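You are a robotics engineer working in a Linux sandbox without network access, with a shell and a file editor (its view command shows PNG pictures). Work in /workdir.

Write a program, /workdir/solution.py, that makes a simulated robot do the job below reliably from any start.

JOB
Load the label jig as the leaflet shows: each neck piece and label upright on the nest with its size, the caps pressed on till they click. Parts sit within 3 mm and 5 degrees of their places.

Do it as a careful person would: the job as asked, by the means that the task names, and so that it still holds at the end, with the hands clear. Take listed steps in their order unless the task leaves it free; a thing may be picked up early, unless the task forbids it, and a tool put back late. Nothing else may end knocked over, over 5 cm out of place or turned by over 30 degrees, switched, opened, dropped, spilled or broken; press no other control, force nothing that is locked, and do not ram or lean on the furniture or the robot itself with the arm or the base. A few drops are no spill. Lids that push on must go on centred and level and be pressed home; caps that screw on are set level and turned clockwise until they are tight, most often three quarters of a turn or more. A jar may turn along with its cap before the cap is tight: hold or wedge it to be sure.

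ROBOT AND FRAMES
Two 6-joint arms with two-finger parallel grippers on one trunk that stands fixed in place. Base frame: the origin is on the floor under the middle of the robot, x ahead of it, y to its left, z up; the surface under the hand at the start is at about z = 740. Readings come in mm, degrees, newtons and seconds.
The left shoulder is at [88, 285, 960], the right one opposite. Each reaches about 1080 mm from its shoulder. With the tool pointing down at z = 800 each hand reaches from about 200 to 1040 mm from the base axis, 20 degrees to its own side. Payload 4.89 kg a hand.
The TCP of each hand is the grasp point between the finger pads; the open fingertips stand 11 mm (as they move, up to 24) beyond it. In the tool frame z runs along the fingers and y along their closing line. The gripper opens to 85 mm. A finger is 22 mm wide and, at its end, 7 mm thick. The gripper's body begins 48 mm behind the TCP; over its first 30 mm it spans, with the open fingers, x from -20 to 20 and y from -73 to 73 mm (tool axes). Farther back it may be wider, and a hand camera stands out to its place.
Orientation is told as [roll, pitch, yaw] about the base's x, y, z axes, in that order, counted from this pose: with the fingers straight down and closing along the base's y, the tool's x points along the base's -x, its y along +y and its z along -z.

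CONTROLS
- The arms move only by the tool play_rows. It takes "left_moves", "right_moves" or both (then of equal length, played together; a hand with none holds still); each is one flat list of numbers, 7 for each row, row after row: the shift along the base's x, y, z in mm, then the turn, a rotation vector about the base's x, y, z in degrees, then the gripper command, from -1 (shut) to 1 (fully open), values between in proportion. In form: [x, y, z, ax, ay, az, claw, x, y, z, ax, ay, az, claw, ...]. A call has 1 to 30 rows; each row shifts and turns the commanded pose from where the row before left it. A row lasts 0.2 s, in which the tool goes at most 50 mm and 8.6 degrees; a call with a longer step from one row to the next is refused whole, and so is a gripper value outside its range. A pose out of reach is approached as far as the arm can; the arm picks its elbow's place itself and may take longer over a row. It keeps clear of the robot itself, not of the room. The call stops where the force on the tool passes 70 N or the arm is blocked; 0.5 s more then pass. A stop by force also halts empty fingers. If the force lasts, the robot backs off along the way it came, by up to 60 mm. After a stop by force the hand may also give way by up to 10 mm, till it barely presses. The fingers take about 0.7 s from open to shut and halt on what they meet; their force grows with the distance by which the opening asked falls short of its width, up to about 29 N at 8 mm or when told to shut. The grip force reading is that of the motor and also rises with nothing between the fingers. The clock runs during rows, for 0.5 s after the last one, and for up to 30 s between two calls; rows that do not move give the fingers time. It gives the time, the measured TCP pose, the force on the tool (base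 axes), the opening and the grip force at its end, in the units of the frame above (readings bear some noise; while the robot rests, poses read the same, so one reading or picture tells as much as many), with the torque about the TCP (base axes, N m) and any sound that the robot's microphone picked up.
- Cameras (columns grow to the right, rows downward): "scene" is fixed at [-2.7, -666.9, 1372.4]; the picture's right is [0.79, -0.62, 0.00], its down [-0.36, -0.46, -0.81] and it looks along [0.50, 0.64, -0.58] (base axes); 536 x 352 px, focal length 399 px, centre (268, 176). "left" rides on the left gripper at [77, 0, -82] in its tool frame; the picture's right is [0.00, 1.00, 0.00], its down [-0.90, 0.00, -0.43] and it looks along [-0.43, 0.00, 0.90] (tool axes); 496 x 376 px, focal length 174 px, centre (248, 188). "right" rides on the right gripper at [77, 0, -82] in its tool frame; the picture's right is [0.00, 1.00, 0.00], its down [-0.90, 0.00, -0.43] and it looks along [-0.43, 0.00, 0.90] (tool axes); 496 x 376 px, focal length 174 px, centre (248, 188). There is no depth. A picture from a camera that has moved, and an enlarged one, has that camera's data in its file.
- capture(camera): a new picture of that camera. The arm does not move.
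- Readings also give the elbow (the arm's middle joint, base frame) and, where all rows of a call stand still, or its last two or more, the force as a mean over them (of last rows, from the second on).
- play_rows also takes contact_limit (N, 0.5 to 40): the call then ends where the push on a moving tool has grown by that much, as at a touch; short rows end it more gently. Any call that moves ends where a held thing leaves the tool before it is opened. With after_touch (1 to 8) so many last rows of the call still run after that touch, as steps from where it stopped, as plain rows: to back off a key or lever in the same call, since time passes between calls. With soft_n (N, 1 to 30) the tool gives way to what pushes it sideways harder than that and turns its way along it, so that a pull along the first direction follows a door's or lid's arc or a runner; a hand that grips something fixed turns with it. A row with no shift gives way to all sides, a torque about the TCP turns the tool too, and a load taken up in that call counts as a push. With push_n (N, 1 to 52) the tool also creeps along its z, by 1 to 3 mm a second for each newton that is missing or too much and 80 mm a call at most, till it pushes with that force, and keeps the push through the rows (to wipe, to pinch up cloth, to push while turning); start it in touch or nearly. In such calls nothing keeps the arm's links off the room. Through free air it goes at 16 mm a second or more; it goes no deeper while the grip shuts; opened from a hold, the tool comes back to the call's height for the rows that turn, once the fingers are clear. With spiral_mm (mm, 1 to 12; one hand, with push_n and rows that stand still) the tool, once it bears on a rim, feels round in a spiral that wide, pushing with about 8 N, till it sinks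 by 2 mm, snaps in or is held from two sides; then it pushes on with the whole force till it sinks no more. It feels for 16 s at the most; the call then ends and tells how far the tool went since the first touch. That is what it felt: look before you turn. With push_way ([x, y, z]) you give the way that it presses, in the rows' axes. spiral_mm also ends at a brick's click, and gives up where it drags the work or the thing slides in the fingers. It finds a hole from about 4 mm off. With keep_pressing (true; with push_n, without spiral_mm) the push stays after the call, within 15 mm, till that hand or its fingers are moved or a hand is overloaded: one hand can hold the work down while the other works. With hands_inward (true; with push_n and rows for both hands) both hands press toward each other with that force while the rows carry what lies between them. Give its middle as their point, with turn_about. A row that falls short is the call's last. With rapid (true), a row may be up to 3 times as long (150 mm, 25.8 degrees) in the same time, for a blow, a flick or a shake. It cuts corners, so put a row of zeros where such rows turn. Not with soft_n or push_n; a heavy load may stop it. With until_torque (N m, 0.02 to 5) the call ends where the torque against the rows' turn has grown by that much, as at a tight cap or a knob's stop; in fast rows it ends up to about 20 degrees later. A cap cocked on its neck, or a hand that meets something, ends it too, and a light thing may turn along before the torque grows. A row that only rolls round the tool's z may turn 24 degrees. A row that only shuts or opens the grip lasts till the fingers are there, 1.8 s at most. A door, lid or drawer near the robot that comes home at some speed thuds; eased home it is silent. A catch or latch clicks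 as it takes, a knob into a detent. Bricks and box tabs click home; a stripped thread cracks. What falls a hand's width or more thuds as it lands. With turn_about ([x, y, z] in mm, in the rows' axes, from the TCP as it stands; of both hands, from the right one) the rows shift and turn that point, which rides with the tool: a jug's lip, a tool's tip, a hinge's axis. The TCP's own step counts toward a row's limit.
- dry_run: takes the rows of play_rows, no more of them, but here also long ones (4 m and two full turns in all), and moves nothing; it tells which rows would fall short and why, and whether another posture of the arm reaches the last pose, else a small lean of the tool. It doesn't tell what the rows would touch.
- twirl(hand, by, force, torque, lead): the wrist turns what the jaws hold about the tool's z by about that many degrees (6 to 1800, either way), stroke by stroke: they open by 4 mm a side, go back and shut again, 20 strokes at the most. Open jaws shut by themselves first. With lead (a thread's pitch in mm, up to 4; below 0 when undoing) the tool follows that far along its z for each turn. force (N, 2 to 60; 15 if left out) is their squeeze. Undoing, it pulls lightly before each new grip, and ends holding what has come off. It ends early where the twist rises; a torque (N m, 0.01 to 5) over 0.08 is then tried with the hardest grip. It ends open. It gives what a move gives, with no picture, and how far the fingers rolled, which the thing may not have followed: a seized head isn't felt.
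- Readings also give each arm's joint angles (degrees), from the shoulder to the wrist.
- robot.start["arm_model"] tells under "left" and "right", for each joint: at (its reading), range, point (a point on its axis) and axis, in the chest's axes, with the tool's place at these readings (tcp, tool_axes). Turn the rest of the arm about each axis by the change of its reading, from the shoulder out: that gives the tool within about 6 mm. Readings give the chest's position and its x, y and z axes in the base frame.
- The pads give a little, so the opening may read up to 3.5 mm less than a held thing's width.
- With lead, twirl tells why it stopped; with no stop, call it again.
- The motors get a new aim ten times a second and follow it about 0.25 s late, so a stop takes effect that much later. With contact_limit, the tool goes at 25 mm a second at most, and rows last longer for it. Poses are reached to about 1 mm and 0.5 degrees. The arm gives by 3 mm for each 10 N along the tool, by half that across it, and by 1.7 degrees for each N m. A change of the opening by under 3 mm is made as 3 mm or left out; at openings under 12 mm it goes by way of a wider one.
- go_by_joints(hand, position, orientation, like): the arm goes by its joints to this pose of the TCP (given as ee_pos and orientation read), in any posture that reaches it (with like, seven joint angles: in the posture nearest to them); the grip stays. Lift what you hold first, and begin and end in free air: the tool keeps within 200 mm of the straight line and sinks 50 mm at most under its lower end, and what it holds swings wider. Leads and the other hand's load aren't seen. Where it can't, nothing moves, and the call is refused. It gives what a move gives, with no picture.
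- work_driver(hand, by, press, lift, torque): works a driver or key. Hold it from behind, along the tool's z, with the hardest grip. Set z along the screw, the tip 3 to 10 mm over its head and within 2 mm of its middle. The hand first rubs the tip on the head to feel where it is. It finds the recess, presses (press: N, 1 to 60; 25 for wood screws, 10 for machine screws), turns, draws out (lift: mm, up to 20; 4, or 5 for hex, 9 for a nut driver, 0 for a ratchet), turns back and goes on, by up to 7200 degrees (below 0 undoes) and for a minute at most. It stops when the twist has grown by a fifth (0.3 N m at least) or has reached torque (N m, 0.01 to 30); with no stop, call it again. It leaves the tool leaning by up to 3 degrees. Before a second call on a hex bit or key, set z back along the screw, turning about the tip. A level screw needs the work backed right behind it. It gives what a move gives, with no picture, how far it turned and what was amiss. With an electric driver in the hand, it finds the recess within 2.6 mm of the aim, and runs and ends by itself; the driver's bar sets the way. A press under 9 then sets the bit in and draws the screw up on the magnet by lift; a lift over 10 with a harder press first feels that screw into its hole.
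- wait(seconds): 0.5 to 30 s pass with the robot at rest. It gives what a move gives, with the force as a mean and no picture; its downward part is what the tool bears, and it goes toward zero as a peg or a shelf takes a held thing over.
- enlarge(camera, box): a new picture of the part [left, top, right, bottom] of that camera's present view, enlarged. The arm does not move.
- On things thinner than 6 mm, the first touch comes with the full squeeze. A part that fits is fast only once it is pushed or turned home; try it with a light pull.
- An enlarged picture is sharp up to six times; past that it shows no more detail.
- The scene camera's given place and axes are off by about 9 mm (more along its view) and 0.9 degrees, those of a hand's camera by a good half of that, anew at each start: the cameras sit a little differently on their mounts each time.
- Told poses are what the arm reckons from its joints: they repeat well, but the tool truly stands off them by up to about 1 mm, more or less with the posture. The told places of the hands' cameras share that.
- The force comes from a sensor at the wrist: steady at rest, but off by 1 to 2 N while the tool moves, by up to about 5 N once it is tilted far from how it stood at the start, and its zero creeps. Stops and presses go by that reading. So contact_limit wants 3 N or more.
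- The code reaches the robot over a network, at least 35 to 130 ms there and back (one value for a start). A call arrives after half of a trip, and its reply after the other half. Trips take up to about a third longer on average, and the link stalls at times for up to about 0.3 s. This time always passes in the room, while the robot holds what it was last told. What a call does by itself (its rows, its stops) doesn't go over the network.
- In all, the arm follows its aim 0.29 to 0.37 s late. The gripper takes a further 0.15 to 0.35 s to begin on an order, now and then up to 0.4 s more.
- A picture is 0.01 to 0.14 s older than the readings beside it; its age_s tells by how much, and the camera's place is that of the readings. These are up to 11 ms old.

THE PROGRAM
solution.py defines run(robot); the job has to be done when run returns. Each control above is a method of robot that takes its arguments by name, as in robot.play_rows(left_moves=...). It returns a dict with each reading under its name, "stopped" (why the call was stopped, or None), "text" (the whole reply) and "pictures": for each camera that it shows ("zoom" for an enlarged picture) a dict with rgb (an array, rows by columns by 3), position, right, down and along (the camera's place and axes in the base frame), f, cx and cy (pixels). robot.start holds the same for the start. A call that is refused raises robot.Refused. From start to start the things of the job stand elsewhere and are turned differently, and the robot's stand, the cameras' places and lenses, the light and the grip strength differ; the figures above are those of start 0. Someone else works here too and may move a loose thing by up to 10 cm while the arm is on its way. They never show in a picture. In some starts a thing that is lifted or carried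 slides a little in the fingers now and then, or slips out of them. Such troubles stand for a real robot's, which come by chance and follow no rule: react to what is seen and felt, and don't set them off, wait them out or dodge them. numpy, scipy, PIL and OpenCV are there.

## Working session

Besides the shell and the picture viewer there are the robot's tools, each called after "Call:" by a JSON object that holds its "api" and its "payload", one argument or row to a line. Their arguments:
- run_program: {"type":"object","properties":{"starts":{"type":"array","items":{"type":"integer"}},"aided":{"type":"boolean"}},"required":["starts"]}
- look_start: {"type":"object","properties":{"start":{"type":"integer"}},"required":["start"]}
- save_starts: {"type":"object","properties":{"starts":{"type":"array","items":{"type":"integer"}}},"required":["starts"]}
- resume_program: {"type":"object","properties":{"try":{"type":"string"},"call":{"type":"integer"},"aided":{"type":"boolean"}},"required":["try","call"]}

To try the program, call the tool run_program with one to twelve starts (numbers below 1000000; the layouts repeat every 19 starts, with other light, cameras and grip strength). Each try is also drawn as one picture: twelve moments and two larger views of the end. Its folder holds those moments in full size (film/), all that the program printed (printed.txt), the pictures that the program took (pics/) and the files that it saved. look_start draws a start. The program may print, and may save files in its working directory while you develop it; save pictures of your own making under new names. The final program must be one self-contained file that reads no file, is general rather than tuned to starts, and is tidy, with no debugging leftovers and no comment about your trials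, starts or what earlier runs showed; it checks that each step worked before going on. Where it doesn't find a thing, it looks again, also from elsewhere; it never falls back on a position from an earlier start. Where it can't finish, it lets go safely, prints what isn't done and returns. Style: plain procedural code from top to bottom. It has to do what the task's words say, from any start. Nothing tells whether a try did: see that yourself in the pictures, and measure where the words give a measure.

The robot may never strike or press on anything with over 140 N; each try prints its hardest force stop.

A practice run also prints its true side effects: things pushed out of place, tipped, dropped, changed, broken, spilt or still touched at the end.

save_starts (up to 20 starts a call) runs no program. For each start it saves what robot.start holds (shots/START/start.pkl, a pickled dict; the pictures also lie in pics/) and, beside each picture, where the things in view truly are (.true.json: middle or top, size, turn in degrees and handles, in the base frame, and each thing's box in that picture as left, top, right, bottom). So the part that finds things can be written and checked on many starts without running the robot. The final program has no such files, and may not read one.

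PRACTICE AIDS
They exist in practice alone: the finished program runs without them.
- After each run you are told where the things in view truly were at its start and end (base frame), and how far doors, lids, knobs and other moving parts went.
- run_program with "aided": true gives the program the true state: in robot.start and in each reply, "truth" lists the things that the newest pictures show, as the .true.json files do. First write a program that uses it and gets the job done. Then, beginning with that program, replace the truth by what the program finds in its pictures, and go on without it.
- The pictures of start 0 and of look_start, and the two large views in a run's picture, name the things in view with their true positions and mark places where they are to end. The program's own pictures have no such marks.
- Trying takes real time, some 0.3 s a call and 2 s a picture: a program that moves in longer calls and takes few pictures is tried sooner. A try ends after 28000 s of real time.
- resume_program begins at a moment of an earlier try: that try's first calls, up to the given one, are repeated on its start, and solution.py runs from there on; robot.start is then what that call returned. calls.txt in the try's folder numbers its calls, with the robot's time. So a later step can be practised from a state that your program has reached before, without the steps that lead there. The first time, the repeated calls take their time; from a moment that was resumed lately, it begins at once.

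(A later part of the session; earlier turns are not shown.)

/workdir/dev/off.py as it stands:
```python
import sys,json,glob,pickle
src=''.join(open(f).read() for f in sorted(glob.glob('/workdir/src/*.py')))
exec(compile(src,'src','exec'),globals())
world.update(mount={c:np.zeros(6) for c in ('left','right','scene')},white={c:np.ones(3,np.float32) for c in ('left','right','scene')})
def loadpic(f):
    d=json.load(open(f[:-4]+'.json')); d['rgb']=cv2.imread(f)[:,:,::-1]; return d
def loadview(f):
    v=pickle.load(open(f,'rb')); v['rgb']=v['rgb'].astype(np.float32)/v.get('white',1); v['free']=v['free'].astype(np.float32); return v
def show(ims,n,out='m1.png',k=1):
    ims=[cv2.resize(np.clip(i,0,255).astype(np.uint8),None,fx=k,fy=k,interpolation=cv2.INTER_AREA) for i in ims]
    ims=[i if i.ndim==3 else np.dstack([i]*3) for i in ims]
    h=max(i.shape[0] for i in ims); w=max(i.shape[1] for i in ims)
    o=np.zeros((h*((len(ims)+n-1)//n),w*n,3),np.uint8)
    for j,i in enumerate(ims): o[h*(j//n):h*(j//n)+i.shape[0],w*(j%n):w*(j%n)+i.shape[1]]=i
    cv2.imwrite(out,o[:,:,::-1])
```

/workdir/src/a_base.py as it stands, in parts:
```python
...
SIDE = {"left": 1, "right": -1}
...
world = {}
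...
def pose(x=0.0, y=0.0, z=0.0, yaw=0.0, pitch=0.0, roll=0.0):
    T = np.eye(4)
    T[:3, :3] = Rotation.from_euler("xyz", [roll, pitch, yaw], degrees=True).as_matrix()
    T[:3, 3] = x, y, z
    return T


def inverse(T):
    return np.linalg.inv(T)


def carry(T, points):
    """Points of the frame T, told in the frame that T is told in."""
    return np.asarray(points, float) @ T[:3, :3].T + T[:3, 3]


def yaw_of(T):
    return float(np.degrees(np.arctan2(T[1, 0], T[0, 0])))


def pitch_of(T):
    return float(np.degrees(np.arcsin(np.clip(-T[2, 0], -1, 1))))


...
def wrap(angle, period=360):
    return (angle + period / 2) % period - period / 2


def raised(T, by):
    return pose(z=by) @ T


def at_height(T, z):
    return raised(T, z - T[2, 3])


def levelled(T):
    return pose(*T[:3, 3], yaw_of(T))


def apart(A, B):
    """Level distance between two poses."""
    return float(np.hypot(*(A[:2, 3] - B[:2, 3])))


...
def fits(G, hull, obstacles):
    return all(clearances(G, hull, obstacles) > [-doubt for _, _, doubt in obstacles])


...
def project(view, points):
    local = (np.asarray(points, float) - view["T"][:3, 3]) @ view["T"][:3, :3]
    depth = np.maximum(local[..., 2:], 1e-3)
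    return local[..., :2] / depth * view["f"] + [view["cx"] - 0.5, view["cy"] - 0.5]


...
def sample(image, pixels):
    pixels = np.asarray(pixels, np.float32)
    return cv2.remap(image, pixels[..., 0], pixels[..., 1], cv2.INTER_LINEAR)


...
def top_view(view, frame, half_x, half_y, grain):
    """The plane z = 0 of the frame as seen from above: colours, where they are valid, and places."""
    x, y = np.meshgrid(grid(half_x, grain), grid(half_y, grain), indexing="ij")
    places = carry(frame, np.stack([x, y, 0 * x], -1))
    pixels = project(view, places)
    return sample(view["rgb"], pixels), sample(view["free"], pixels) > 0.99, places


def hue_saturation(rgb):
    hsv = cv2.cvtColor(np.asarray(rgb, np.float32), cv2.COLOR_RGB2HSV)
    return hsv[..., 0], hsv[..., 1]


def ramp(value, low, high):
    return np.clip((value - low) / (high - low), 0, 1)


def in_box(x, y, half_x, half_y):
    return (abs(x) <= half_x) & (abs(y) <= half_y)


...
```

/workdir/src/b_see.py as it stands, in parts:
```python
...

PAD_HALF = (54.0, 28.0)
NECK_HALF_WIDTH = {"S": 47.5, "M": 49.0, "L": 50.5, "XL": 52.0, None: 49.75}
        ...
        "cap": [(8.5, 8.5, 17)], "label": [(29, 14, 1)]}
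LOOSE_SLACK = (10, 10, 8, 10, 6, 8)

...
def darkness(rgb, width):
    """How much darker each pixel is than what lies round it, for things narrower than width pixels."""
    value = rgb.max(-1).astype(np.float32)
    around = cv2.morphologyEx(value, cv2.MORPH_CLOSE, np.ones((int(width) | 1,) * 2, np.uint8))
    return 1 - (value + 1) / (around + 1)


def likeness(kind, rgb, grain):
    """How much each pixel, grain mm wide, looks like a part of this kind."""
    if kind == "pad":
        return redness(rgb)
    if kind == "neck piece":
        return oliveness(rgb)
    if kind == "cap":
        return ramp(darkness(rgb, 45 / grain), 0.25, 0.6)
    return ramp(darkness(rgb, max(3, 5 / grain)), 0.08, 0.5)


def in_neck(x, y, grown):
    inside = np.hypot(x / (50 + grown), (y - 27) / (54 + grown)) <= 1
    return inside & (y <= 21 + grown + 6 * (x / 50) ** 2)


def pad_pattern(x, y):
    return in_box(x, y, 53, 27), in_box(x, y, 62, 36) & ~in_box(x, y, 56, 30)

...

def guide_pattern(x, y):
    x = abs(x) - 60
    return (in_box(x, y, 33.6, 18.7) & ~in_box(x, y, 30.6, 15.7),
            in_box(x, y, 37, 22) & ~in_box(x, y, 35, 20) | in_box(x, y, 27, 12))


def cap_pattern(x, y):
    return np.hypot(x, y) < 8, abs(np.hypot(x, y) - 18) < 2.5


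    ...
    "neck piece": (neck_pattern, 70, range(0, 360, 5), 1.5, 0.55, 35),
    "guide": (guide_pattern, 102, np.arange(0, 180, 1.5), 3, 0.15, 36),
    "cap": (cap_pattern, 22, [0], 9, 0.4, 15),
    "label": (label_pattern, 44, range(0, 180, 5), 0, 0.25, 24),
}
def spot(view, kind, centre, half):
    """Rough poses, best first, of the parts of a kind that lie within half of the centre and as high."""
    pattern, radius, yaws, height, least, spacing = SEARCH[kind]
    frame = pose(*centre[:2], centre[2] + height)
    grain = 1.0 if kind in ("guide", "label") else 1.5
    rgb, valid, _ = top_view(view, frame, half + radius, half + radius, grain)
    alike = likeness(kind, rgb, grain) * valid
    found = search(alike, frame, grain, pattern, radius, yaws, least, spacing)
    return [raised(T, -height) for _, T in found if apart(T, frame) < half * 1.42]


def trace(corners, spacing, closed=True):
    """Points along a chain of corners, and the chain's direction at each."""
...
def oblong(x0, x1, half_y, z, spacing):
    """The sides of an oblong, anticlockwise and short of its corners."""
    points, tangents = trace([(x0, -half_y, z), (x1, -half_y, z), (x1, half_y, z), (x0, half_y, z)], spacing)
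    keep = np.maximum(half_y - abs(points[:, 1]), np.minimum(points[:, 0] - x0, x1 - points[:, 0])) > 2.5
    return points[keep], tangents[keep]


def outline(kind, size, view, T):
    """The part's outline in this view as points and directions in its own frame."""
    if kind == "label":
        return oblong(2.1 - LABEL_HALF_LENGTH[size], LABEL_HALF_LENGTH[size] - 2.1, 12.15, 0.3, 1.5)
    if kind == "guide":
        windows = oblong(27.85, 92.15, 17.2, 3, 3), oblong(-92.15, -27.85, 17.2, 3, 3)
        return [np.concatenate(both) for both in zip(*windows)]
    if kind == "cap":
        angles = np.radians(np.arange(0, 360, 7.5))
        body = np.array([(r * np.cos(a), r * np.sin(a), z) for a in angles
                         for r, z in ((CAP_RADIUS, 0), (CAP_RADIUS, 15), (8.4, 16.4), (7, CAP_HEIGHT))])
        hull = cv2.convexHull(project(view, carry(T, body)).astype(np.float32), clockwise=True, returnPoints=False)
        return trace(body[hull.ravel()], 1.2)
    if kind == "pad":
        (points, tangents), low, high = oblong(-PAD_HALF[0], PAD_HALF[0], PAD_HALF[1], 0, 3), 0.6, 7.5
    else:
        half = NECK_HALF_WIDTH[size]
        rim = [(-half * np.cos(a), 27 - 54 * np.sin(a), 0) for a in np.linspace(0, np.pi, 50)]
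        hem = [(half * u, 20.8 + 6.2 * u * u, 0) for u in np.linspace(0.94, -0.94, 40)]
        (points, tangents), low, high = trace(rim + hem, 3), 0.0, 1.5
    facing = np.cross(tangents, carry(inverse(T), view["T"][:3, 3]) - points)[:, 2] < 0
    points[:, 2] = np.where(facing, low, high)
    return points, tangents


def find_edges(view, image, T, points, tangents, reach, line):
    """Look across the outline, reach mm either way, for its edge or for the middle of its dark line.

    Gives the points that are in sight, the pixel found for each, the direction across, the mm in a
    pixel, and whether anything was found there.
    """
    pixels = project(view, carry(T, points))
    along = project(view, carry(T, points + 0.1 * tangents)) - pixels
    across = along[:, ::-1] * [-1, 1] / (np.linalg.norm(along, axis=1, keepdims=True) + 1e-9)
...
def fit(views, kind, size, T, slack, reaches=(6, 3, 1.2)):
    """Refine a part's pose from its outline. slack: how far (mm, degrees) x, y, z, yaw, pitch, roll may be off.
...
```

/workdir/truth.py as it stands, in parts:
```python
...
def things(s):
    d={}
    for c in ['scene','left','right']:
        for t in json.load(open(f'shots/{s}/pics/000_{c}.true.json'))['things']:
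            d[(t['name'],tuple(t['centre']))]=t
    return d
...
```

```bash
cd /workdir && cut -c1-190 runs/016_start4/log.txt | head -48; echo ...; grep -n "guide" runs/016_start4/log.txt | head -12 | cut -c1-170; echo; grep -n "recognise.*neck\|survey" runs/016_start5/log.txt | head -40 | cut -c1-150
```

```text
  62.6 survey pad call 63
  66.6    fit recognise [21] pad None | -163.3 364.4 -7.1 89.9 -0.4 0.1 | d -0.1 0.2 -3.1 -2.2 -0.4 0.1 | s 1.00
  66.6    fit recognise [22] pad None | -163.2 225.7 -6.0 90.1 1.0 -0.4 | d -0.8 0.3 -2.0 -1.9 1.0 -0.4 | s 0.98
  66.6    fit recognise [23] pad None | -76.4 225.2 -7.7 89.6 1.7 1.9 | d -1.4 -1.0 -3.7 -2.5 1.7 1.9 | s 0.94
  66.6    fit recognise [24] pad None | -76.5 364.2 -7.4 90.7 -2.6 2.3 | d -0.4 -1.0 -3.4 -1.4 -2.6 2.3 | s 0.89
  66.6    fit recognise [25] neck piece None | 2.2 360.6 13.5 -88.5 2.5 -6.9 | d 2.5 -2.7 10.5 1.5 2.5 -6.9 | s 0.91
  66.6    fit recognise [25] neck piece XL | 7.7 363.3 0.6 -89.5 0.4 -2.3 | d -2.0 7.1 -12.2 -1.3 -1.9 4.7 | s 0.91
  66.6    fit recognise [26] neck piece None | 9.8 225.1 -4.2 -89.6 0.0 -0.3 | d 1.5 3.3 -7.2 0.3 0.0 -0.3 | s 0.93
  66.6    fit recognise [26] neck piece M | 8.0 226.1 0.1 -90.2 -0.9 -2.1 | d -1.0 -1.8 4.2 -0.5 -1.0 -1.8 | s 0.93
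  70.8    fit recognise [28] neck piece None | 91.6 224.0 -6.6 -87.8 6.1 5.0 | d 4.0 1.6 -9.6 2.1 6.1 5.0 | s 0.92
  70.8    fit recognise [28] neck piece S | 90.5 226.2 -0.3 -90.1 -1.2 -2.4 | d -2.9 -0.5 6.1 -1.7 -7.4 -7.1 | s 0.98
  70.8    fit recognise [29] neck piece None | 89.7 362.7 3.5 -89.0 2.8 -5.4 | d 0.3 1.2 0.5 1.0 2.8 -5.4 | s 0.87
  70.8    fit recognise [29] neck piece L | 90.4 363.6 -0.4 -89.5 1.1 -2.7 | d -0.7 1.1 -3.8 -0.6 -1.6 2.7 | s 0.88
  70.8 take ('pad', None) call 79
  75.7    fit look_again [30] pad None | -77.2 226.4 -5.5 90.0 -0.1 -0.1 | d 1.1 0.9 2.2 0.5 -1.8 -2.0 | s 1.00
  78.8    lower -77.2 226.4 18.8 90.0 -0.0 0.0 -> 0.3 err -0.4 -0.4 0.3 0.3 -0.0 -0.1 [-0.5, -0.5, 0.2] [0.05, -0.1, 0.03] 
  81.0    gap 48 54.5 17.7
  82.4 put ('pad', None) 0 call 86
  85.0    sticker 31 2 [0.3 0.1]
  85.0    fit measure_in_hand [32] pad None | 52.3 61.4 27.0 90.3 -1.6 0.0 | d 0.8 -0.5 -2.7 0.3 -1.5 0.1 | s 0.65
  89.1    lower 51.9 59.6 26.1 90.0 1.6 -0.1 -> -1.3 err -0.1 -0.0 -1.3 -0.0 0.0 -0.1 [-0.9, 0.9, -0.4] [0.0, -0.1, 0.01] stopped in row 14 (left hand):
  90.7    gap 64 64.1 0.0
  92.1 confirm ('pad', None) 0 call 94
  92.1    fit confirm [33] pad None | 52.0 60.0 -1.1 -90.0 0.0 -0.1 | d 0.0 0.0 -1.1 -0.0 0.0 -0.1 | s 0.75
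  92.1 take ('pad', None) call 95
  95.3    fit look_again [34] pad None | -163.1 226.4 -5.4 90.0 -0.1 -0.2 | d 0.8 -0.1 0.7 -0.2 -1.0 0.3 | s 0.99
  98.5    lower -163.1 226.4 18.8 90.0 -0.0 0.0 -> 0.2 err -0.4 -0.4 0.2 0.4 -0.3 -0.1 [-0.6, 0.4, 0.5] [-0.04, -0.1, 0.02] 
 100.1    gap 48 54.5 17.7
 101.5 put ('pad', None) 1 call 102
 104.7    sticker 35 3 [0.1 0.1]
 104.7    fit measure_in_hand [36] pad None | 51.8 -58.9 27.2 90.1 -1.7 -0.1 | d 1.1 -0.0 -3.0 0.1 -1.8 -0.1 | s 0.64
 108.3    lower 52.4 -62.4 29.0 89.8 -2.8 -0.7 -> 0.2 err 0.0 -0.3 0.2 -0.2 -0.1 -0.2 [0.0, 0.8, -0.6] [-0.05, -0.03, 0.02] stopped in row 13 (left hand):
 109.9    gap 64 64.1 0.1
 111.3 confirm ('pad', None) 1 call 110
 111.3    fit confirm [37] pad None | 52.2 -59.4 -1.3 -90.4 -0.3 -0.0 | d -0.6 0.2 -1.3 -0.4 -0.3 -0.0 | s 0.76
 111.3 take ('pad', None) call 111
 115.1    fit look_again [38] pad None | -77.2 364.6 -5.4 90.0 -0.2 -0.3 | d 0.5 0.7 2.0 -0.8 2.4 -2.6 | s 1.00
 118.2    lower -77.2 364.6 18.8 90.0 -0.0 0.0 -> 0.1 err -0.8 -0.4 0.1 0.4 0.1 0.1 [-0.6, -0.7, 0.5] [0.09, -0.11, 0.0] 
 119.8    gap 48 54.5 18.5
 121.2 put ('pad', None) 2 call 118
 128.1    sticker 40 0 [-0.  0.]
 128.1    sticker 40 1 [-0.3  0. ]
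 128.1    sticker 40 2 [-0.   0.2]
 128.1    sticker 40 3 [-0.3 -0. ]
 132.0    fit measure_in_hand [41] pad None | -38.2 61.3 28.8 90.1 -2.5 -0.1 | d 0.7 -0.0 -2.0 0.2 -2.5 0.0 | s 0.54
 136.1    lower -37.5 59.8 25.3 90.2 2.8 0.2 -> -0.7 err 0.2 -0.6 -0.7 0.1 -0.4 -0.1 [-1.0, 1.2, 1.1] [-0.08, -0.07, -0.03] stopped in row 15 (left hand):
 137.6    gap 64 63.5 0.1
 139.0 confirm ('pad', None) 2 call 131
...
130: 275.4 survey guide call 243
131: 277.2    fit recognise [75] guide None | -4.9 -97.2 3.2 -0.5 -0.7 0.7 | d -0.1 -0.1 0.2 -0.5 -0.7 0.7 | s 0.30
132: 277.2    fit recognise [76] guide None | 34.7 -146.0 16.6 82.3 13.8 -11.3 | d -4.0 4.4 13.6 -6.1 13.8 -11.3 | s 0.53
143: 285.4    fit recognise [85] guide None | 18.3 -97.5 4.5 2.7 4.7 5.2 | d 6.1 0.5 1.5 2.8 4.7 5.2 | s 0.29
144: 285.4    fit recognise [86] guide None | -33.0 -140.4 -0.8 92.1 1.4 1.4 | d 2.5 0.0 -3.8 -0.9 1.4 1.4 | s 0.15
147: 292.6    fit recognise [90] guide None | -81.8 170.7 3.2 0.0 0.1 0.7 | d -0.0 -0.2 0.2 0.1 0.1 0.7 | s 0.39
148: 292.6    fit recognise [91] guide None | -44.8 170.7 3.2 0.1 0.2 0.7 | d -0.0 -0.2 0.2 0.1 0.2 0.7 | s 0.41
149: 292.6    fit recognise [92] guide None | -32.7 -168.3 7.0 -0.2 0.3 3.8 | d -1.6 2.8 4.0 -0.1 0.3 3.8 | s 0.46
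150: 292.6    fit recognise [93] guide None | -101.9 136.2 3.1 -0.1 -0.3 0.8 | d -0.0 -0.7 0.1 -0.1 -0.3 0.8 | s 0.35
151: 292.6    fit recognise [94] guide None | -15.3 126.8 21.3 0.1 0.3 15.5 | d -5.4 -10.1 18.3 0.2 0.3 15.5 | s 0.49
152: 292.6    fit recognise [95] guide None | -48.1 134.9 5.0 -0.4 -0.7 6.0 | d -1.2 -2.0 2.0 -0.3 -0.7 6.0 | s 0.37
153: 292.6    fit recognise [96] guide None | -90.7 -167.0 10.0 3.5 -7.8 2.7 | d -1.6 4.0 7.0 3.5 -7.8 2.7 | s 0.51

1:  61.1 survey pad call 63
6:  65.0    fit recognise [25] neck piece None | 7.0 226.2 -4.2 -88.4 0.4 -0.2 | d 1.9 3.4 -7.2 1.6 0.4 -0.2 | s 0.92
7:  65.0    fit recognise [26] neck piece None | -2.8 361.6 12.7 -87.2 2.6 -7.0 | d 3.1 -3.2 9.7 2.7 2.6 -7.0 | s 0.88
8:  65.0    fit recognise [26] neck piece XL | 2.3 364.5 0.3 -88.3 0.6 -2.1 | d -2.1 6.6 -11.8 -1.3 -1.9 4.9 | s 0.90
9:  68.7    fit recognise [28] neck piece None | 3.6 226.9 -2.5 -88.8 1.2 -0.0 | d 2.6 -1.0 -5.5 1.2 1.2 -0.0 | s 0.90
10:  68.7    fit recognise [29] neck piece None | 88.3 227.1 -5.3 -86.7 6.9 4.8 | d 3.9 1.2 -8.3 3.2 6.9 4.8 | s 0.92
11:  68.7    fit recognise [29] neck piece S | 87.4 229.1 -0.0 -88.9 -0.9 -3.1 | d -2.7 -0.3 5.1 -1.6 -7.9 -7.5 | s 0.91
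12:  68.7    fit recognise [30] neck piece None | 84.3 365.5 2.5 -87.5 3.5 -5.8 | d -2.3 0.6 -0.5 -2.6 3.5 -5.8 | s 0.91
13:  68.7    fit recognise [30] neck piece L | 84.8 366.4 -1.0 -88.0 1.7 -2.7 | d -0.8 0.9 -3.5 -0.7 -1.8 3.1 | s 0.92
110: 244.6 survey neck piece call 222
111: 248.4    fit recognise [69] neck piece None | 6.6 226.3 -3.7 -88.4 0.2 -0.2 | d 1.8 3.0 -6.7 1.5 0.2 -0.2 | s 0.93
112: 250.9    fit recognise [71] neck piece None | 3.4 227.1 -1.7 -88.7 1.6 -0.4 | d -0.6 0.4 -4.7 -3.7 1.6 -0.4 | s 0.92
113: 254.3    fit recognise [73] neck piece None | 7.2 233.9 -4.7 -89.0 -0.4 0.0 | d -5.8 3.9 -7.7 0.9 -0.4 0.0 | s 0.91
114: 268.6 TROUBLE survey no loose neck piece was found
116: 270.6 survey neck piece call 259
117: 274.3    fit recognise [79] neck piece None | 6.7 226.5 -3.9 -88.4 0.3 -0.2 | d 3.2 3.1 -6.9 1.5 0.3 -0.2 | s 0.93
118: 276.8    fit recognise [81] neck piece None | 3.3 227.0 -1.3 -88.7 2.0 1.0 | d -0.5 0.3 -4.3 -3.8 2.0 1.0 | s 0.93
119: 280.2    fit recognise [83] neck piece None | 6.9 233.2 -4.0 -89.0 -0.6 -0.0 | d -5.0 3.7 -7.0 0.9 -0.6 -0.0 | s 0.92
120: 294.3 TROUBLE survey no loose neck piece was found
122: 296.3 survey neck piece call 296
123: 300.0    fit recognise [89] neck piece None | 7.1 226.5 -4.0 -88.5 0.3 -0.2 | d 3.1 3.5 -7.0 1.5 0.3 -0.2 | s 0.92
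124: 300.0    fit recognise [89] neck piece M | 5.5 227.5 0.0 -88.9 -0.8 -2.1 | d -1.0 -1.6 4.0 -0.5 -1.1 -1.9 | s 0.92
144: 329.6 survey guide call 330
183: 367.0 survey guide call 374
231: 426.8 TROUBLE survey no loose guide was found
233: 429.5 survey guide call 452
280: 488.4 TROUBLE survey no loose guide was found
282: 491.1 survey guide call 529
324: 549.9 TROUBLE survey no loose guide was found
326: 552.6 survey guide call 606
371: 611.6 TROUBLE survey no loose guide was found
373: 614.2 survey guide call 683
427: 677.1 TROUBLE survey no loose guide was found
429: 679.8 survey guide call 765
480: 741.1 TROUBLE survey no loose guide was found
482: 743.7 survey guide call 845
534: 804.0 TROUBLE survey no loose guide was found
536: 806.6 survey guide call 925
591: 869.5 TROUBLE survey no loose guide was found
593: 872.2 survey guide call 1009
```

```bash
cd /workdir && cat >> dev/off.py <<'E'
def fits_of(run):
    out=[]; f=open(f'/workdir/runs/{run}/fits.pkl','rb')
    while True:
        try: out.append(pickle.load(f))
        except EOFError: return out
def V(run,n): return loadview(f'/workdir/runs/{run}/v/{n:03d}.pkl')
def fmt(T): return ' '.join('%.1f'%v for v in [*T[:3,3],yaw_of(T),pitch_of(T),np.degrees(np.arcsin(T[2,1]))])
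def draw(v,kind=None,size=None,T=None,text='',gain=1.4):
    im=np.clip(v['rgb']*gain,0,255); im[v['free']<.5]*=[1,.8,1]; im=np.ascontiguousarray(im.astype(np.uint8))
    if kind:
        for p in project(v,carry(T,outline(kind,size,v,T)[0])): cv2.circle(im,(int(round(p[0]*8)),int(round(p[1]*8))),8,(0,255,255),-1,cv2.LINE_AA,3)
    cv2.putText(im,text,(5,22),0,.7,(255,255,0),2); return im
E
cat > dev/v.py <<'E'
# usage: v.py run ncols scale n1 n2 ...   (views with the last fit drawn)
exec(open('/workdir/dev/off.py').read())
run=sys.argv[1]; F=fits_of(run); ims=[]
for n in map(int,sys.argv[4:]):
    f=[f for f in F if n in f['views']]; v=V(run,n)
    if f:
        g=[x for x in f if x['who']=='<genexpr>']; f=max(g,key=lambda x:x['support']) if g and f[-1] is g[-1] else f[-1]
        ims.append(draw(v,f['kind'],f['size'],f['T'],f"{n} {f['who'][:10]} {f['support']:.2f}"))
    else: ims.append(draw(v,text=str(n)))
show(ims,int(sys.argv[2]),k=float(sys.argv[3]))
E
python3 dev/v.py 016_start4 3 1 32 33 41 74 77 63; grep -v recognise runs/016_start4/log.txt | sed -n 62,100p | cut -c1-170
```

```text
 179.1    lower 3.7 228.3 21.4 90.4 -0.0 0.0 -> -0.2 err 0.4 -0.4 -0.2 0.2 -0.2 0.0 [-0.2, -0.7, 0.6] [0.1, -0.03, 0.02] 
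 180.7    gap 44 48.7 10.9
 182.1 put ('neck piece', 'M') 1 call 167
 185.1    sticker 53 3 [ 0.1 -0.2]
 185.1    fit measure_in_hand [54] neck piece M | 51.9 -60.9 40.4 -90.7 -0.9 -0.2 | d 0.0 0.1 -1.3 -0.6 -0.8 -0.2 | s 0.94
 189.4    lower 49.4 -59.7 29.7 90.8 -0.5 -0.3 -> -0.6 err 1.0 0.0 -0.6 -0.2 -0.1 -0.1 [0.4, 0.1, 1.6] [-0.03, -0.02, 0.02] stopped in row 16 (left hand):
 191.0    gap 56 56.0 0.0
 192.4 confirm ('neck piece', 'M') 1 call 175
 192.4    fit confirm [55] neck piece M | 52.0 -59.4 6.2 -90.1 -0.1 0.5 | d -0.6 0.0 -1.8 -0.1 -0.1 0.5 | s 0.94
 192.4 take ('neck piece', 'S') call 176
 195.6    fit look_again [56] neck piece S | 89.8 228.4 0.9 -89.9 0.4 0.0 | d -2.2 -0.7 1.2 0.3 1.5 2.4 | s 0.91
 198.7    lower 87.0 228.4 21.4 90.1 -0.0 0.0 -> -0.2 err -1.5 -0.5 -0.2 -0.0 -0.0 -0.3 [-0.9, -0.2, 0.3] [0.02, -0.14, 0.01] 
 200.7    gap 44 48.4 11.6
 202.1 put ('neck piece', 'S') 0 call 183
 204.5    sticker 57 2 [-0.   0.1]
 204.5    fit measure_in_hand [58] neck piece S | 53.0 59.6 40.6 -90.4 -0.3 0.6 | d 0.4 0.2 -0.9 -0.1 -0.3 0.9 | s 0.83
 208.8    lower 49.8 58.8 29.8 90.1 0.0 0.6 -> -0.7 err 0.1 -0.4 -0.7 0.1 -0.0 -0.2 [-0.9, -0.5, 1.0] [0.1, -0.12, 0.02] stopped in row 16 (left hand):
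 210.7    gap 56 56.0 0.0
 212.1 confirm ('neck piece', 'S') 0 call 191
 212.1    fit confirm [59] neck piece S | 51.7 59.9 6.7 -89.9 -0.3 0.4 | d 0.1 -0.3 -1.3 0.1 -0.3 0.4 | s 0.97
 212.1 take ('neck piece', 'XL') call 192
 215.3    fit look_again [60] neck piece XL | 6.6 364.5 0.7 -89.8 0.4 0.3 | d -1.2 -1.2 -0.0 -0.3 -0.0 2.6 | s 0.91
 218.6    lower 3.8 364.5 21.4 90.2 -0.0 0.0 -> -0.6 err 0.6 -0.0 -0.6 -0.1 0.1 0.1 [-0.8, -0.4, 0.3] [0.08, -0.13, 0.0] 
 220.2    gap 44 48.7 11.8
 221.6 put ('neck piece', 'XL') 3 call 199
 229.1    sticker 62 0 [-0.  0.]
 229.1    sticker 62 1 [-0.3  0. ]
 229.1    sticker 62 2 [-0.   0.3]
 229.1    sticker 62 3 [-0.3 -0. ]
 233.0    fit measure_in_hand [63] neck piece XL | -38.5 -59.7 40.6 -90.1 -0.3 -0.4 | d 0.6 -0.1 -1.0 0.1 -0.5 -0.7 | s 0.91
 237.0    lower -40.7 -58.9 29.6 89.9 -0.0 -0.3 -> -0.7 err 0.2 -0.3 -0.7 -0.1 0.3 0.2 [-0.4, -0.8, 0.3] [0.1, -0.1, 0.0] stopped in row 15 (left hand):
 238.6    gap 56 55.7 0.1
 240.0 confirm ('neck piece', 'XL') 3 call 212
 240.0    fit confirm [64] neck piece XL | -37.8 -59.7 6.3 -88.9 0.0 0.3 | d -0.3 0.2 -1.7 1.1 0.0 0.3 | s 0.92
 240.0 take ('neck piece', 'L') call 213
 243.8    fit look_again [65] neck piece L | 89.5 364.1 0.8 -89.8 0.1 0.3 | d -0.5 -1.0 1.1 -0.3 -0.9 3.1 | s 0.90
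 246.9    lower 86.7 364.1 21.4 90.2 -0.0 0.0 -> 0.3 err -0.2 -0.8 0.3 0.0 -0.0 -0.1 [-0.6, -0.3, 0.5] [0.05, -0.11, 0.01] 
 248.5    gap 44 48.7 12.7
 249.9 put ('neck piece', 'L') 2 call 220
```

View /workdir/m1.png

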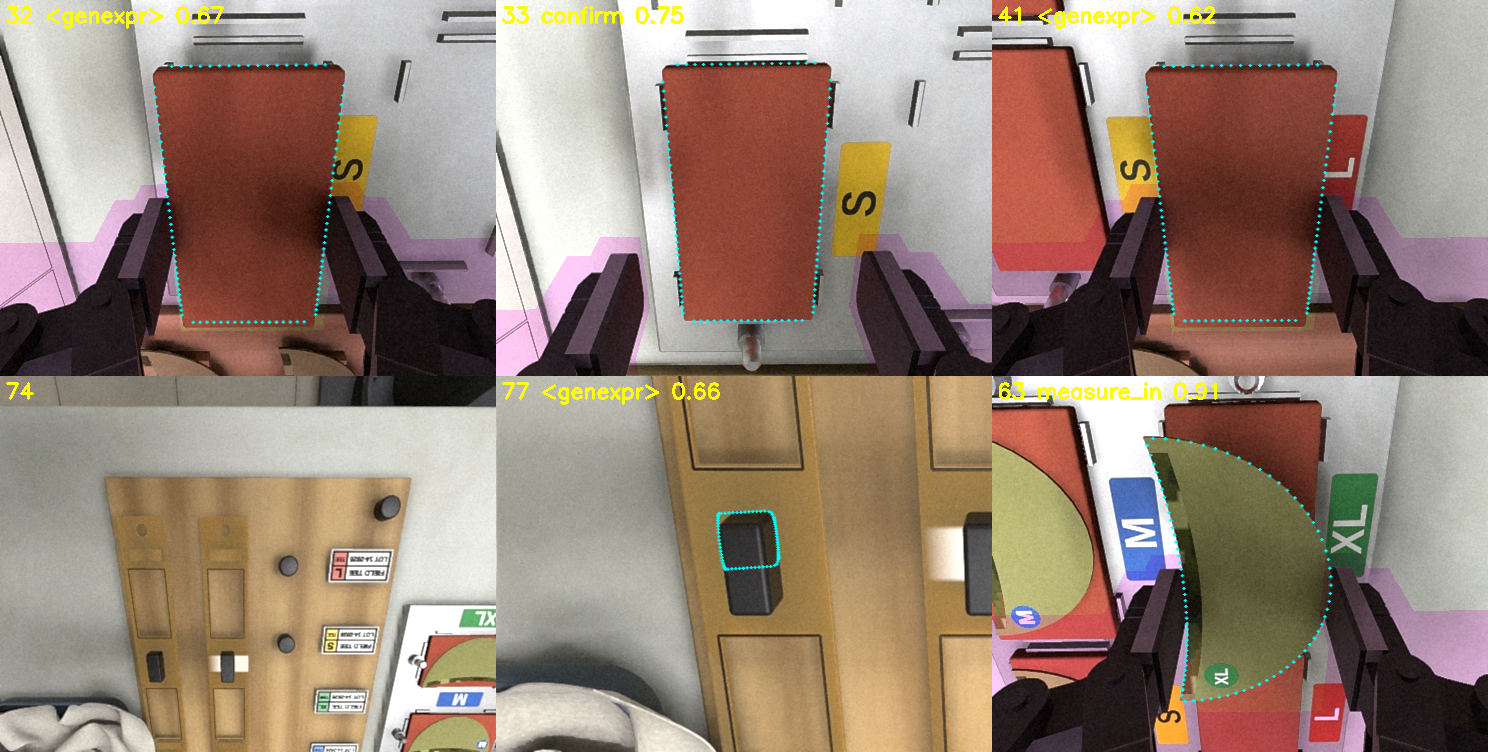

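```bash
cd /workdir && cat > /tmp/a.py <<'E'
exec(open('dev/off.py').read())
import matplotlib; matplotlib.use('Agg')
E
python3 /tmp/a.py 2>&1 | tail -1; cat > /tmp/a.py <<'E'
exec(open('dev/off.py').read())
ims=[]
for run,kind,z in (('016_start4','neck piece',3),('016_start5','neck piece',3),('016_start4','pad',-4),('016_start5','pad',-4)):
    for f in [f for f in fits_of(run) if f['who']=='look_again' and f['kind']==kind][:2]:
        v=V(run,f['views'][0]); T=at_height(levelled(f['T']),v['plate'][2,3]+z)
        T,s=fit([v],kind,f['size'],T,(5,5,.01,3,.01,.01))
        P,t=outline(kind,f['size'],v,T)
        pix=project(v,carry(T,P)); al=project(v,carry(T,P+.1*t))-pix; ac=al[:,::-1]*[-1,1]/np.linalg.norm(al,axis=1,keepdims=True)
        sc=(carry(T,P)-v['T'][:3,3])@v['T'][:3,2]/v['f']
        off=np.arange(-30,31)*.1
        im=sample(v['rgb'],pix[:,None]+ac[:,None]*(off[None,:,None]/sc[:,None,None])).transpose(1,0,2)*1.5
        im=cv2.resize(im,(760,122),interpolation=cv2.INTER_NEAREST); im[61,::6]=(0,255,255); im[-2:]=0; ims.append(im); print(f['size'],s)
show(ims,2)
E
python3 /tmp/a.py
```

```text
ModuleNotFoundError: No module named 'matplotlib'
M 0.7333333333333333
S 0.6666666666666666
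S 0.7333333333333333
XL 0.7222222222222222
None 0.696078431372549
None 0.7352941176470589
None 0.6862745098039216
None 0.7352941176470589
```

View /workdir/m1.png

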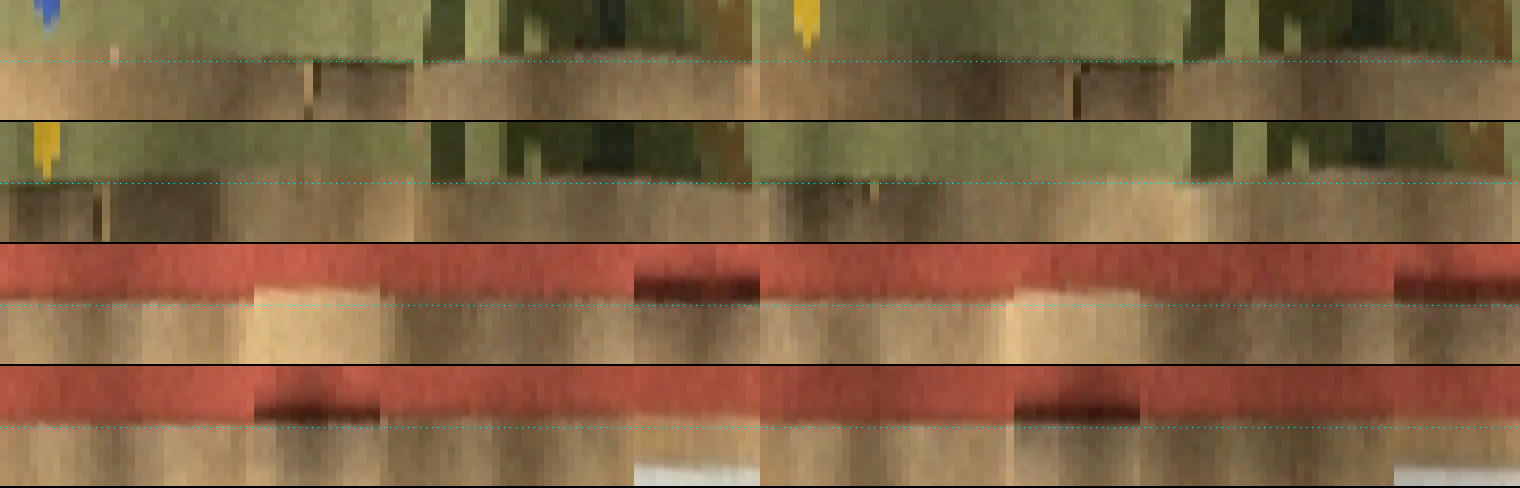

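```bash
cd /workdir && python3 - <<'E'
s=open('src/b_see.py').read()
a=s.index('    if kind == "pad":\n        (points, tangents), low'); b=s.index('def find_edges')
s=s[:a]+'''    if kind == "pad":
        (points, tangents), height, rounding = oblong(-PAD_HALF[0], PAD_HALF[0], PAD_HALF[1], 0, 3), 8.0, SH[0]
    else:
        half = NECK_HALF_WIDTH[size] + SH[1]
        rim = [(-half * np.cos(a), 27 - (54 + SH[2]) * np.sin(a), 0) for a in np.linspace(0.04, np.pi - 0.04, 50)]
        hem = [(half * u, 20.8 + SH[3] + (6.2 + SH[4]) * u * u, 0) for u in np.linspace(0.94, -0.94, 40)]
        points, tangents = (np.concatenate(both) for both in zip(trace(rim, 3, False), trace(hem, 3, False)))
        height, rounding = 1.5, SH[5]
    outward = np.cross(tangents, [0, 0, 1])
    sight = carry(inverse(T), view["T"][:3, 3]) - points
    slant = np.arctan2((sight * outward).sum(1), sight[:, 2])
    points[:, 2] = np.where(slant > 0, rounding, height - rounding) - rounding * np.sin(slant)
    return points - outward * (rounding * (1 - np.cos(slant)))[:, None], tangents


'''+s[b:]
s=s.replace('LOOSE_SLACK =','SH = [1.5, 0, 0, 0, 0, 0.3]\nLOOSE_SLACK =')
open('src/b_see.py','w').write(s)
E
cat > /tmp/a.py <<'E'
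exec(open('dev/off.py').read())
for kind,idx,zs in (('pad',[0,6,7],dict(look_again=-4,confirm=0)),('neck piece',[1,2,3,4,5],dict(look_again=3,confirm=8))):
  D=[]
  for run in ('016_start4','016_start5'):
    for f in [f for f in fits_of(run) if f['who'] in zs and f['kind']==kind]:
        v=V(run,f['views'][0]); T=at_height(levelled(f['T']),v['plate'][2,3]+zs[f['who']]); D.append([v,f['size'],T])
  def setp(p):
    global PAD_HALF
    for i,x in zip(idx,p):
        if i<6: SH[i]=x
    if kind=='pad': PAD_HALF=(54+p[1],28+p[2])
  p=np.array([1.5,0,0] if kind=='pad' else [0,0,0,0,.3])
  for it in range(3):
    E=[]
    for d in D:
        v,size,T=d; T,s=fit([v],kind,size,T,(5,5,.01,3,.01,.01)); d[2]=T
        P,t=outline(kind,size,v,T); img=likeness(kind,v['rgb'],.3)
        pts,pix,ac,sc,fo=find_edges(v,img,T,P,t,1.2,False)
        ii=np.array([np.abs(P-q).sum(1).argmin() for q in pts]); E.append((ii[fo],pts[fo],pix[fo],ac[fo],sc[fo],len(P)))
    def res(x):
        setp(x[:len(p)]); o=[]
        for k,((v,size,T),(ii,pts,pix,ac,sc,n)) in enumerate(zip(D,E)):
            P,t=outline(kind,size,v,T); q=x[len(p)+3*k:][:3]
            ii=np.linalg.norm(P[None]-pts[:,None],axis=2).argmin(1) if len(P)!=n else ii
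            o.append(((project(v,carry(T@pose(q[0],q[1],0,q[2]),P[ii]))-pix)*ac).sum(1)*sc)
        return np.concatenate(o)
    r=least_squares(res,np.r_[p,np.zeros(3*len(D))],loss='soft_l1',f_scale=.15,max_nfev=8); p=r.x[:len(p)]; setp(p)
    print(kind,np.round(p,2),np.round(np.percentile(abs(r.fun),[50,90]),2),len(D))
E
time python3 /tmp/a.py
```

```text
pad [2.86 0.31 0.16] [0.07 0.65] 24
pad [2.69 0.24 0.12] [0.07 0.62] 24
pad [2.68 0.24 0.12] [0.07 0.66] 24
neck piece [ 0.09  0.14 -0.73  0.75  0.99] [0.07 0.2 ] 24
neck piece [ 0.12  0.19 -0.77  0.76  1.04] [0.07 0.2 ] 24
neck piece [ 0.11  0.18 -0.76  0.76  1.03] [0.07 0.19] 24
real	0m43.869s
user	0m46.824s
sys	0m0.116s
```

```bash
cd /workdir && python3 - <<'E'
s=open('src/b_see.py').read()
s=s.replace('SH = [1.5, 0, 0, 0, 0, 0.3]\n','')
s=s.replace('8.0, SH[0]','8.0, 2.4').replace('NECK_HALF_WIDTH[size] + SH[1]','NECK_HALF_WIDTH[size]').replace('(54 + SH[2])','54').replace('20.8 + SH[3] + (6.2 + SH[4]) * u * u','20 + 7 * u * u').replace('1.5, SH[5]','1.5, 0.75')
s=s.replace('PAD_HALF = (54.0, 28.0)','PAD_HALF = (54.1, 28.05)')
s=s.replace('(y <= 21 + grown + 6 * (x / 50) ** 2)','(y <= 20 + grown + 7 * (x / 50) ** 2)')
a=s.index('def guide_pattern'); b=s.index('def cap_pattern')
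s=s[:a]+'''def knob_pattern(x, y):
    return in_box(x, y, 15, 6.5), in_box(x, y, 28, 18) & ~in_box(x, y, 22, 12)


'''+s[b:]
s=s.replace('"guide": (guide_pattern, 102, np.arange(0, 180, 1.5), 3, 0.15, 36)','"guide": (knob_pattern, 34, range(0, 180, 4), 13, 0.55, 30)')
s=s.replace('''    grain = 1.0 if kind in ("guide", "label") else 1.5
''','''    grain = 1.0 if kind in ("guide", "label") else 1.5
''').replace('alike = likeness(kind, rgb, grain) * valid','alike = likeness("cap" if kind == "guide" else kind, rgb, grain) * valid')
s=s.replace("return [raised(T, -height) for _, T in found if","world['scores']=[a for a,T in found if apart(T, frame) < half * 1.42]\n    return [raised(T, -height) for _, T in found if")
open('src/b_see.py','w').write(s)
E
cat > dev/t2.py <<'E'
exec(open('dev/off.py').read())
sys.path.insert(0,'.'); from truth import things
LV={'pad':-4,'neck piece':3,'guide':3,'cap':-4,'label':3}
for s in (0,1,2,3,7,9,10,14,15):
    tr=list(things(s).values())
    for hand,kinds in (('left',('pad','neck piece')),('right',('guide','label'))):
        for kind in kinds:
            o=[]
            for n,x in enumerate((-130,30)):
                v=loadview(f'runs/014_start{s}/{hand}_survey{n}.pkl'); c=carry(v['plate'],[x,SIDE[hand]*300,LV[kind]])
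                r=spot(v,kind,c,200); line=''
                for T,sc in list(zip(r,world['scores']))[:8]:
                    d,t=min(((np.hypot(*(np.array(t['centre'][:2])-T[:2,3])),i) for i,t in enumerate(tr) if kind in t['name'] and 'jig' not in t['name']))
                    line+=(' %.2f(%.0f,%.0f)'%(sc,d,wrap(yaw_of(T)-tr[t]['yaw'],180)) if d<15 else ' x%.2f'%sc)
                o.append(line)
            if kind in sys.argv[1:]: print(s,kind,' |'.join(o))
E
python3 dev/t2.py guide label "neck piece"
```

```text
0 neck piece  0.70(1,-0) 0.67(1,-0) | 0.72(2,-0) 0.70(0,-0) 0.69(2,-0) 0.65(0,-0)
0 guide  0.98(0,-4) 0.90(1,-2) x0.77 x0.69 x0.68 x0.66 x0.62 | 0.96(1,4) 0.92(1,2) x0.85 x0.78 x0.73 x0.69 x0.67 x0.65
0 label  0.43(0,0) 0.43(1,0) 0.34(0,0) | 0.46(1,0) 0.42(1,0) 0.41(1,0)
1 neck piece  0.72(1,-0) 0.72(1,-0) | 0.77(1,-0) 0.76(1,-0) 0.75(1,-0) 0.73(0,-0)
1 guide  0.99(1,-4) 0.92(1,3) x0.86 x0.78 x0.72 x0.67 x0.64 x0.63 | 0.98(0,8) 0.89(1,3) x0.86 x0.73 x0.73 x0.64 x0.63 x0.57
1 label  | 0.31(5,0)
2 neck piece  0.75(2,-0) 0.73(1,-0) | 0.76(1,-0) 0.74(1,-0) 0.73(2,-0) 0.73(2,-0)
2 guide  0.98(1,-8) 0.97(2,0) x0.76 x0.72 x0.64 x0.60 x0.59 x0.57 | 0.97(0,8) x0.86 0.84(0,0) x0.76 x0.69 x0.69 x0.67 x0.67
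2 label  0.49(0,0) 0.46(0,0) 0.42(1,0) | 0.49(0,0) 0.49(0,0) 0.47(0,0) x0.26 x0.26 x0.26
3 neck piece  0.71(1,-0) 0.70(1,-0) | 0.75(1,-0) 0.74(2,-0) 0.73(1,-0) 0.70(3,5)
3 guide  0.98(3,-4) 0.96(2,0) x0.79 x0.72 x0.63 x0.63 x0.62 | 0.97(4,8) x0.84 0.82(3,0) x0.71 x0.68 x0.68 x0.65 x0.63
3 label  x0.35 0.34(3,0) 0.29(2,0) | 0.43(3,0) 0.36(2,0) 0.33(3,0)
7 neck piece  0.73(1,-0) 0.71(1,-0) | 0.77(1,-0) 0.75(1,-0) 0.74(1,-0) 0.72(0,-0)
7 guide  0.96(2,0) 0.93(2,0) x0.76 x0.73 x0.72 x0.70 x0.66 x0.64 | 0.95(1,8) x0.85 0.81(0,0) x0.75 x0.71 x0.71 x0.70 x0.69
7 label  0.55(0,0) 0.51(0,0) 0.50(0,0) x0.29 x0.28 x0.28 x0.27 | 0.52(0,0) 0.49(0,0) 0.49(0,0) x0.29 x0.28 x0.28 x0.26
9 neck piece  0.72(1,-0) 0.70(0,-0) | 0.75(1,-0) 0.75(1,-0) 0.73(1,-0) 0.70(0,-0)
9 guide  0.98(1,-4) 0.97(1,-4) x0.75 x0.72 x0.69 x0.62 x0.62 x0.58 | 0.98(1,4) x0.85 0.83(1,0) x0.69 x0.67 x0.67 x0.66 x0.66
9 label  0.39(1,0) 0.38(1,0) 0.32(3,0) | 0.44(1,0) 0.43(1,0) 0.41(1,0)
10 neck piece  0.71(1,-0) 0.70(1,-0) | 0.74(2,-0) 0.73(1,-0) 0.73(2,-0) 0.70(1,-0)
10 guide  0.97(1,0) 0.95(1,0) x0.84 x0.76 x0.75 x0.73 x0.70 x0.66 | 0.94(3,8) x0.81 0.79(2,0) x0.76 x0.71 x0.70 x0.65 x0.58
10 label  0.49(2,0) 0.49(2,0) 0.48(2,0) x0.28 x0.27 x0.26 | 0.50(2,0) 0.49(2,0) 0.49(2,0) x0.28 x0.27 x0.26
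14 neck piece  0.69(1,-0) 0.68(1,-0) | 0.74(1,-0) 0.72(0,-0) 0.72(1,-0) 0.68(3,5)
14 guide  0.98(1,-4) 0.95(1,0) x0.77 x0.75 x0.71 x0.71 x0.61 x0.60 | 0.96(1,8) x0.83 0.80(1,0) x0.70 x0.70 x0.67 x0.64 x0.64
14 label  0.39(1,0) 0.34(1,0) 0.29(3,0) | 0.45(1,0) 0.39(1,0) 0.39(1,0)
15 neck piece  0.74(1,-0) 0.72(1,-0) | 0.78(0,-0) 0.77(2,-0) 0.76(2,-0) 0.73(1,-0)
15 guide  0.99(2,-4) 0.97(3,0) x0.75 x0.74 x0.72 x0.59 x0.57 | 0.98(2,4) 0.89(2,0) x0.84 x0.74 x0.71 x0.69 x0.68 x0.64
15 label  0.35(1,0) 0.31(2,0) | 0.38(2,0) 0.36(2,0) 0.31(2,0)
```

```bash
cd /workdir && python3 - <<'E'
s=open('src/b_see.py').read()
s=s.replace('''    alike = likeness("cap" if kind == "guide" else kind, rgb, grain) * valid
''','''    if kind == "label":
        alike = ramp(darkness(rgb, 11 / grain), 0.1, 0.35) * valid
    else:
        alike = likeness("cap" if kind == "guide" else kind, rgb, grain) * valid
''')
s=s.replace('range(0, 180, 5), 0, 0.25, 24)','range(0, 180, 5), 0, 0.33, 32)')
s=s.replace('range(0, 180, 4), 13, 0.55, 30)','range(0, 180, 4), 13, 0.72, 30)')
open('src/b_see.py','w').write(s)
E
python3 dev/t2.py label; python3 - <<'E'
exec(open('/workdir/dev/off.py').read())
ims=[]
for run,ns in (('016_start5',(25,28,29,30,26)),('016_start4',(25,26,28,29))):
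  F=fits_of(run)
  for n in ns:
    f=[f for f in F if n in f['views']][-1]; v=V(run,n); T=fit([v],'neck piece',None,f['T0'],(10,10,2,10,1,1))[0]
    rgb,valid,_=top_view(v,T@pose(-38.5,10.3,1.5),12,12,.2); ims.append(rgb*1.4)
    own=np.median(top_view(v,T@pose(0,-5,1.5),20,10,1)[0].reshape(-1,3),0); print(np.round(own),hue_saturation(own[None,None]))
show(ims,9)
E
```

```text
0 label  0.55(4,0) 0.48(4,0) 0.47(5,0) x0.39 x0.37 x0.33 | 0.53(3,0) 0.51(4,0) 0.50(3,0) x0.40
1 label  0.34(5,0) 0.34(7,0) | 0.49(5,0) 0.39(5,0) x0.37
2 label  0.57(4,0) 0.55(5,0) 0.54(3,0) x0.35 | 0.55(7,0) 0.55(3,0) 0.53(3,0) x0.38
3 label  0.52(7,0) 0.50(7,0) x0.46 x0.38 | 0.54(3,0) 0.50(4,0) 0.49(4,0) x0.42
7 label  0.60(5,0) 0.58(5,0) 0.57(4,0) x0.40 x0.35 | 0.62(4,0) 0.55(4,0) 0.52(3,0) x0.42 x0.36
9 label  0.55(5,0) 0.50(5,0) 0.47(4,0) x0.36 x0.33 | 0.55(6,0) 0.53(4,0) 0.48(3,0) x0.38
10 label  0.59(6,0) 0.59(4,0) 0.52(4,0) x0.34 x0.33 | 0.59(3,0) 0.55(5,0) 0.53(3,0) x0.42 x0.35
14 label  0.51(5,0) 0.51(4,0) 0.50(5,0) x0.36 x0.35 | 0.54(4,0) 0.54(7,0) 0.52(4,0) x0.37 x0.35
15 label  0.47(5,0) 0.46(4,0) 0.45(5,0) x0.35 | 0.50(8,0) 0.49(4,0) 0.48(5,0) x0.41
[98. 96. 61.] (array([[56.485966]], dtype=float32), array([[0.3820239]], dtype=float32))
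[83. 81. 51.] (array([[56.887257]], dtype=float32), array([[0.3881528]], dtype=float32))
[92. 90. 57.] (array([[56.561142]], dtype=float32), array([[0.38276002]], dtype=float32))
[75. 74. 46.] (array([[57.570408]], dtype=float32), array([[0.38501593]], dtype=float32))
[107. 105.  67.] (array([[56.63177]], dtype=float32), array([[0.3755197]], dtype=float32))
[110. 108.  69.] (array([[56.278843]], dtype=float32), array([[0.3696804]], dtype=float32))
[109. 107.  68.] (array([[56.11264]], dtype=float32), array([[0.37415588]], dtype=float32))
[97. 95. 61.] (array([[56.857445]], dtype=float32), array([[0.3754201]], dtype=float32))
[81. 79. 50.] (array([[56.668972]], dtype=float32), array([[0.3863449]], dtype=float32))
```

View /workdir/m1.png

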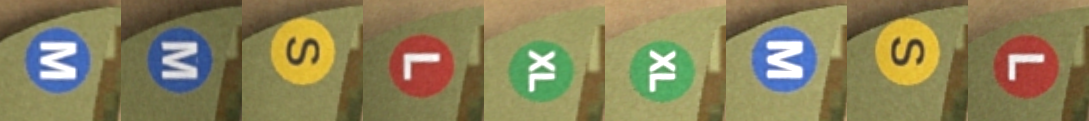

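```bash
cd /workdir && for v in "5 0.04 0.2" "7 0.05 0.25"; do set -- $v; sed -i -E "s|alike = ramp\(darkness\(rgb, [0-9]+ / grain\), [0-9.]+, [0-9.]+\)|alike = ramp(darkness(rgb, $1 / grain), $2, $3)|" src/b_see.py; echo $v; python3 dev/t2.py label; done
```

```text
5 0.04 0.2
0 label  0.56(4,0) 0.53(4,0) 0.48(5,0) x0.37 | 0.54(4,0) 0.52(3,0) 0.50(4,0)
1 label  0.43(5,0) 0.42(7,0) 0.35(7,0) | 0.52(5,0) 0.48(4,0) 0.39(5,0)
2 label  0.60(3,0) 0.60(3,0) 0.54(4,0) | 0.59(0,0) 0.58(4,0) 0.58(0,0)
3 label  0.56(4,0) x0.52 0.51(7,0) | 0.55(4,0) 0.53(4,0) 0.49(4,0)
7 label  0.60(0,0) 0.59(4,0) 0.58(1,0) | 0.62(0,0) 0.60(4,0) 0.55(4,0)
9 label  0.57(4,0) 0.53(1,0) 0.49(5,0) x0.35 | 0.60(4,0) 0.57(4,0) 0.52(4,0)
10 label  0.61(4,0) 0.55(4,0) 0.55(4,0) | 0.62(3,0) 0.58(1,0) 0.56(1,0)
14 label  0.51(4,0) 0.51(4,0) 0.47(6,0) | 0.56(4,0) 0.54(1,0) 0.52(4,0)
15 label  0.50(2,0) 0.48(1,0) 0.44(3,0) | 0.55(5,0) 0.52(3,0) 0.50(2,0)
7 0.05 0.25
0 label  0.60(4,0) 0.53(4,0) 0.50(5,0) x0.41 x0.34 | 0.54(3,0) 0.54(4,0) 0.53(3,0)
1 label  0.44(5,0) 0.44(7,0) 0.38(7,0) | 0.56(5,0) 0.51(4,0) 0.40(5,0)
2 label  0.59(3,0) 0.58(4,0) 0.56(5,0) | 0.58(4,0) 0.58(3,0) 0.55(3,0)
3 label  0.57(7,0) 0.56(7,0) x0.53 | 0.57(3,0) 0.56(4,0) 0.54(4,0)
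7 label  0.60(1,0) 0.59(0,0) 0.58(4,0) x0.33 | 0.64(4,0) 0.59(4,0) 0.55(4,0)
9 label  0.58(5,0) 0.54(4,0) 0.54(5,0) | 0.59(6,0) 0.56(4,0) 0.53(4,0)
10 label  0.61(4,0) 0.59(6,0) 0.55(4,0) | 0.61(3,0) 0.57(4,0) 0.57(3,0)
14 label  0.55(5,0) 0.54(4,0) 0.53(5,0) | 0.58(4,0) 0.57(7,0) 0.56(4,0)
15 label  0.52(5,0) 0.51(5,0) 0.51(5,0) | 0.55(5,0) 0.55(4,0) 0.54(5,0)
```

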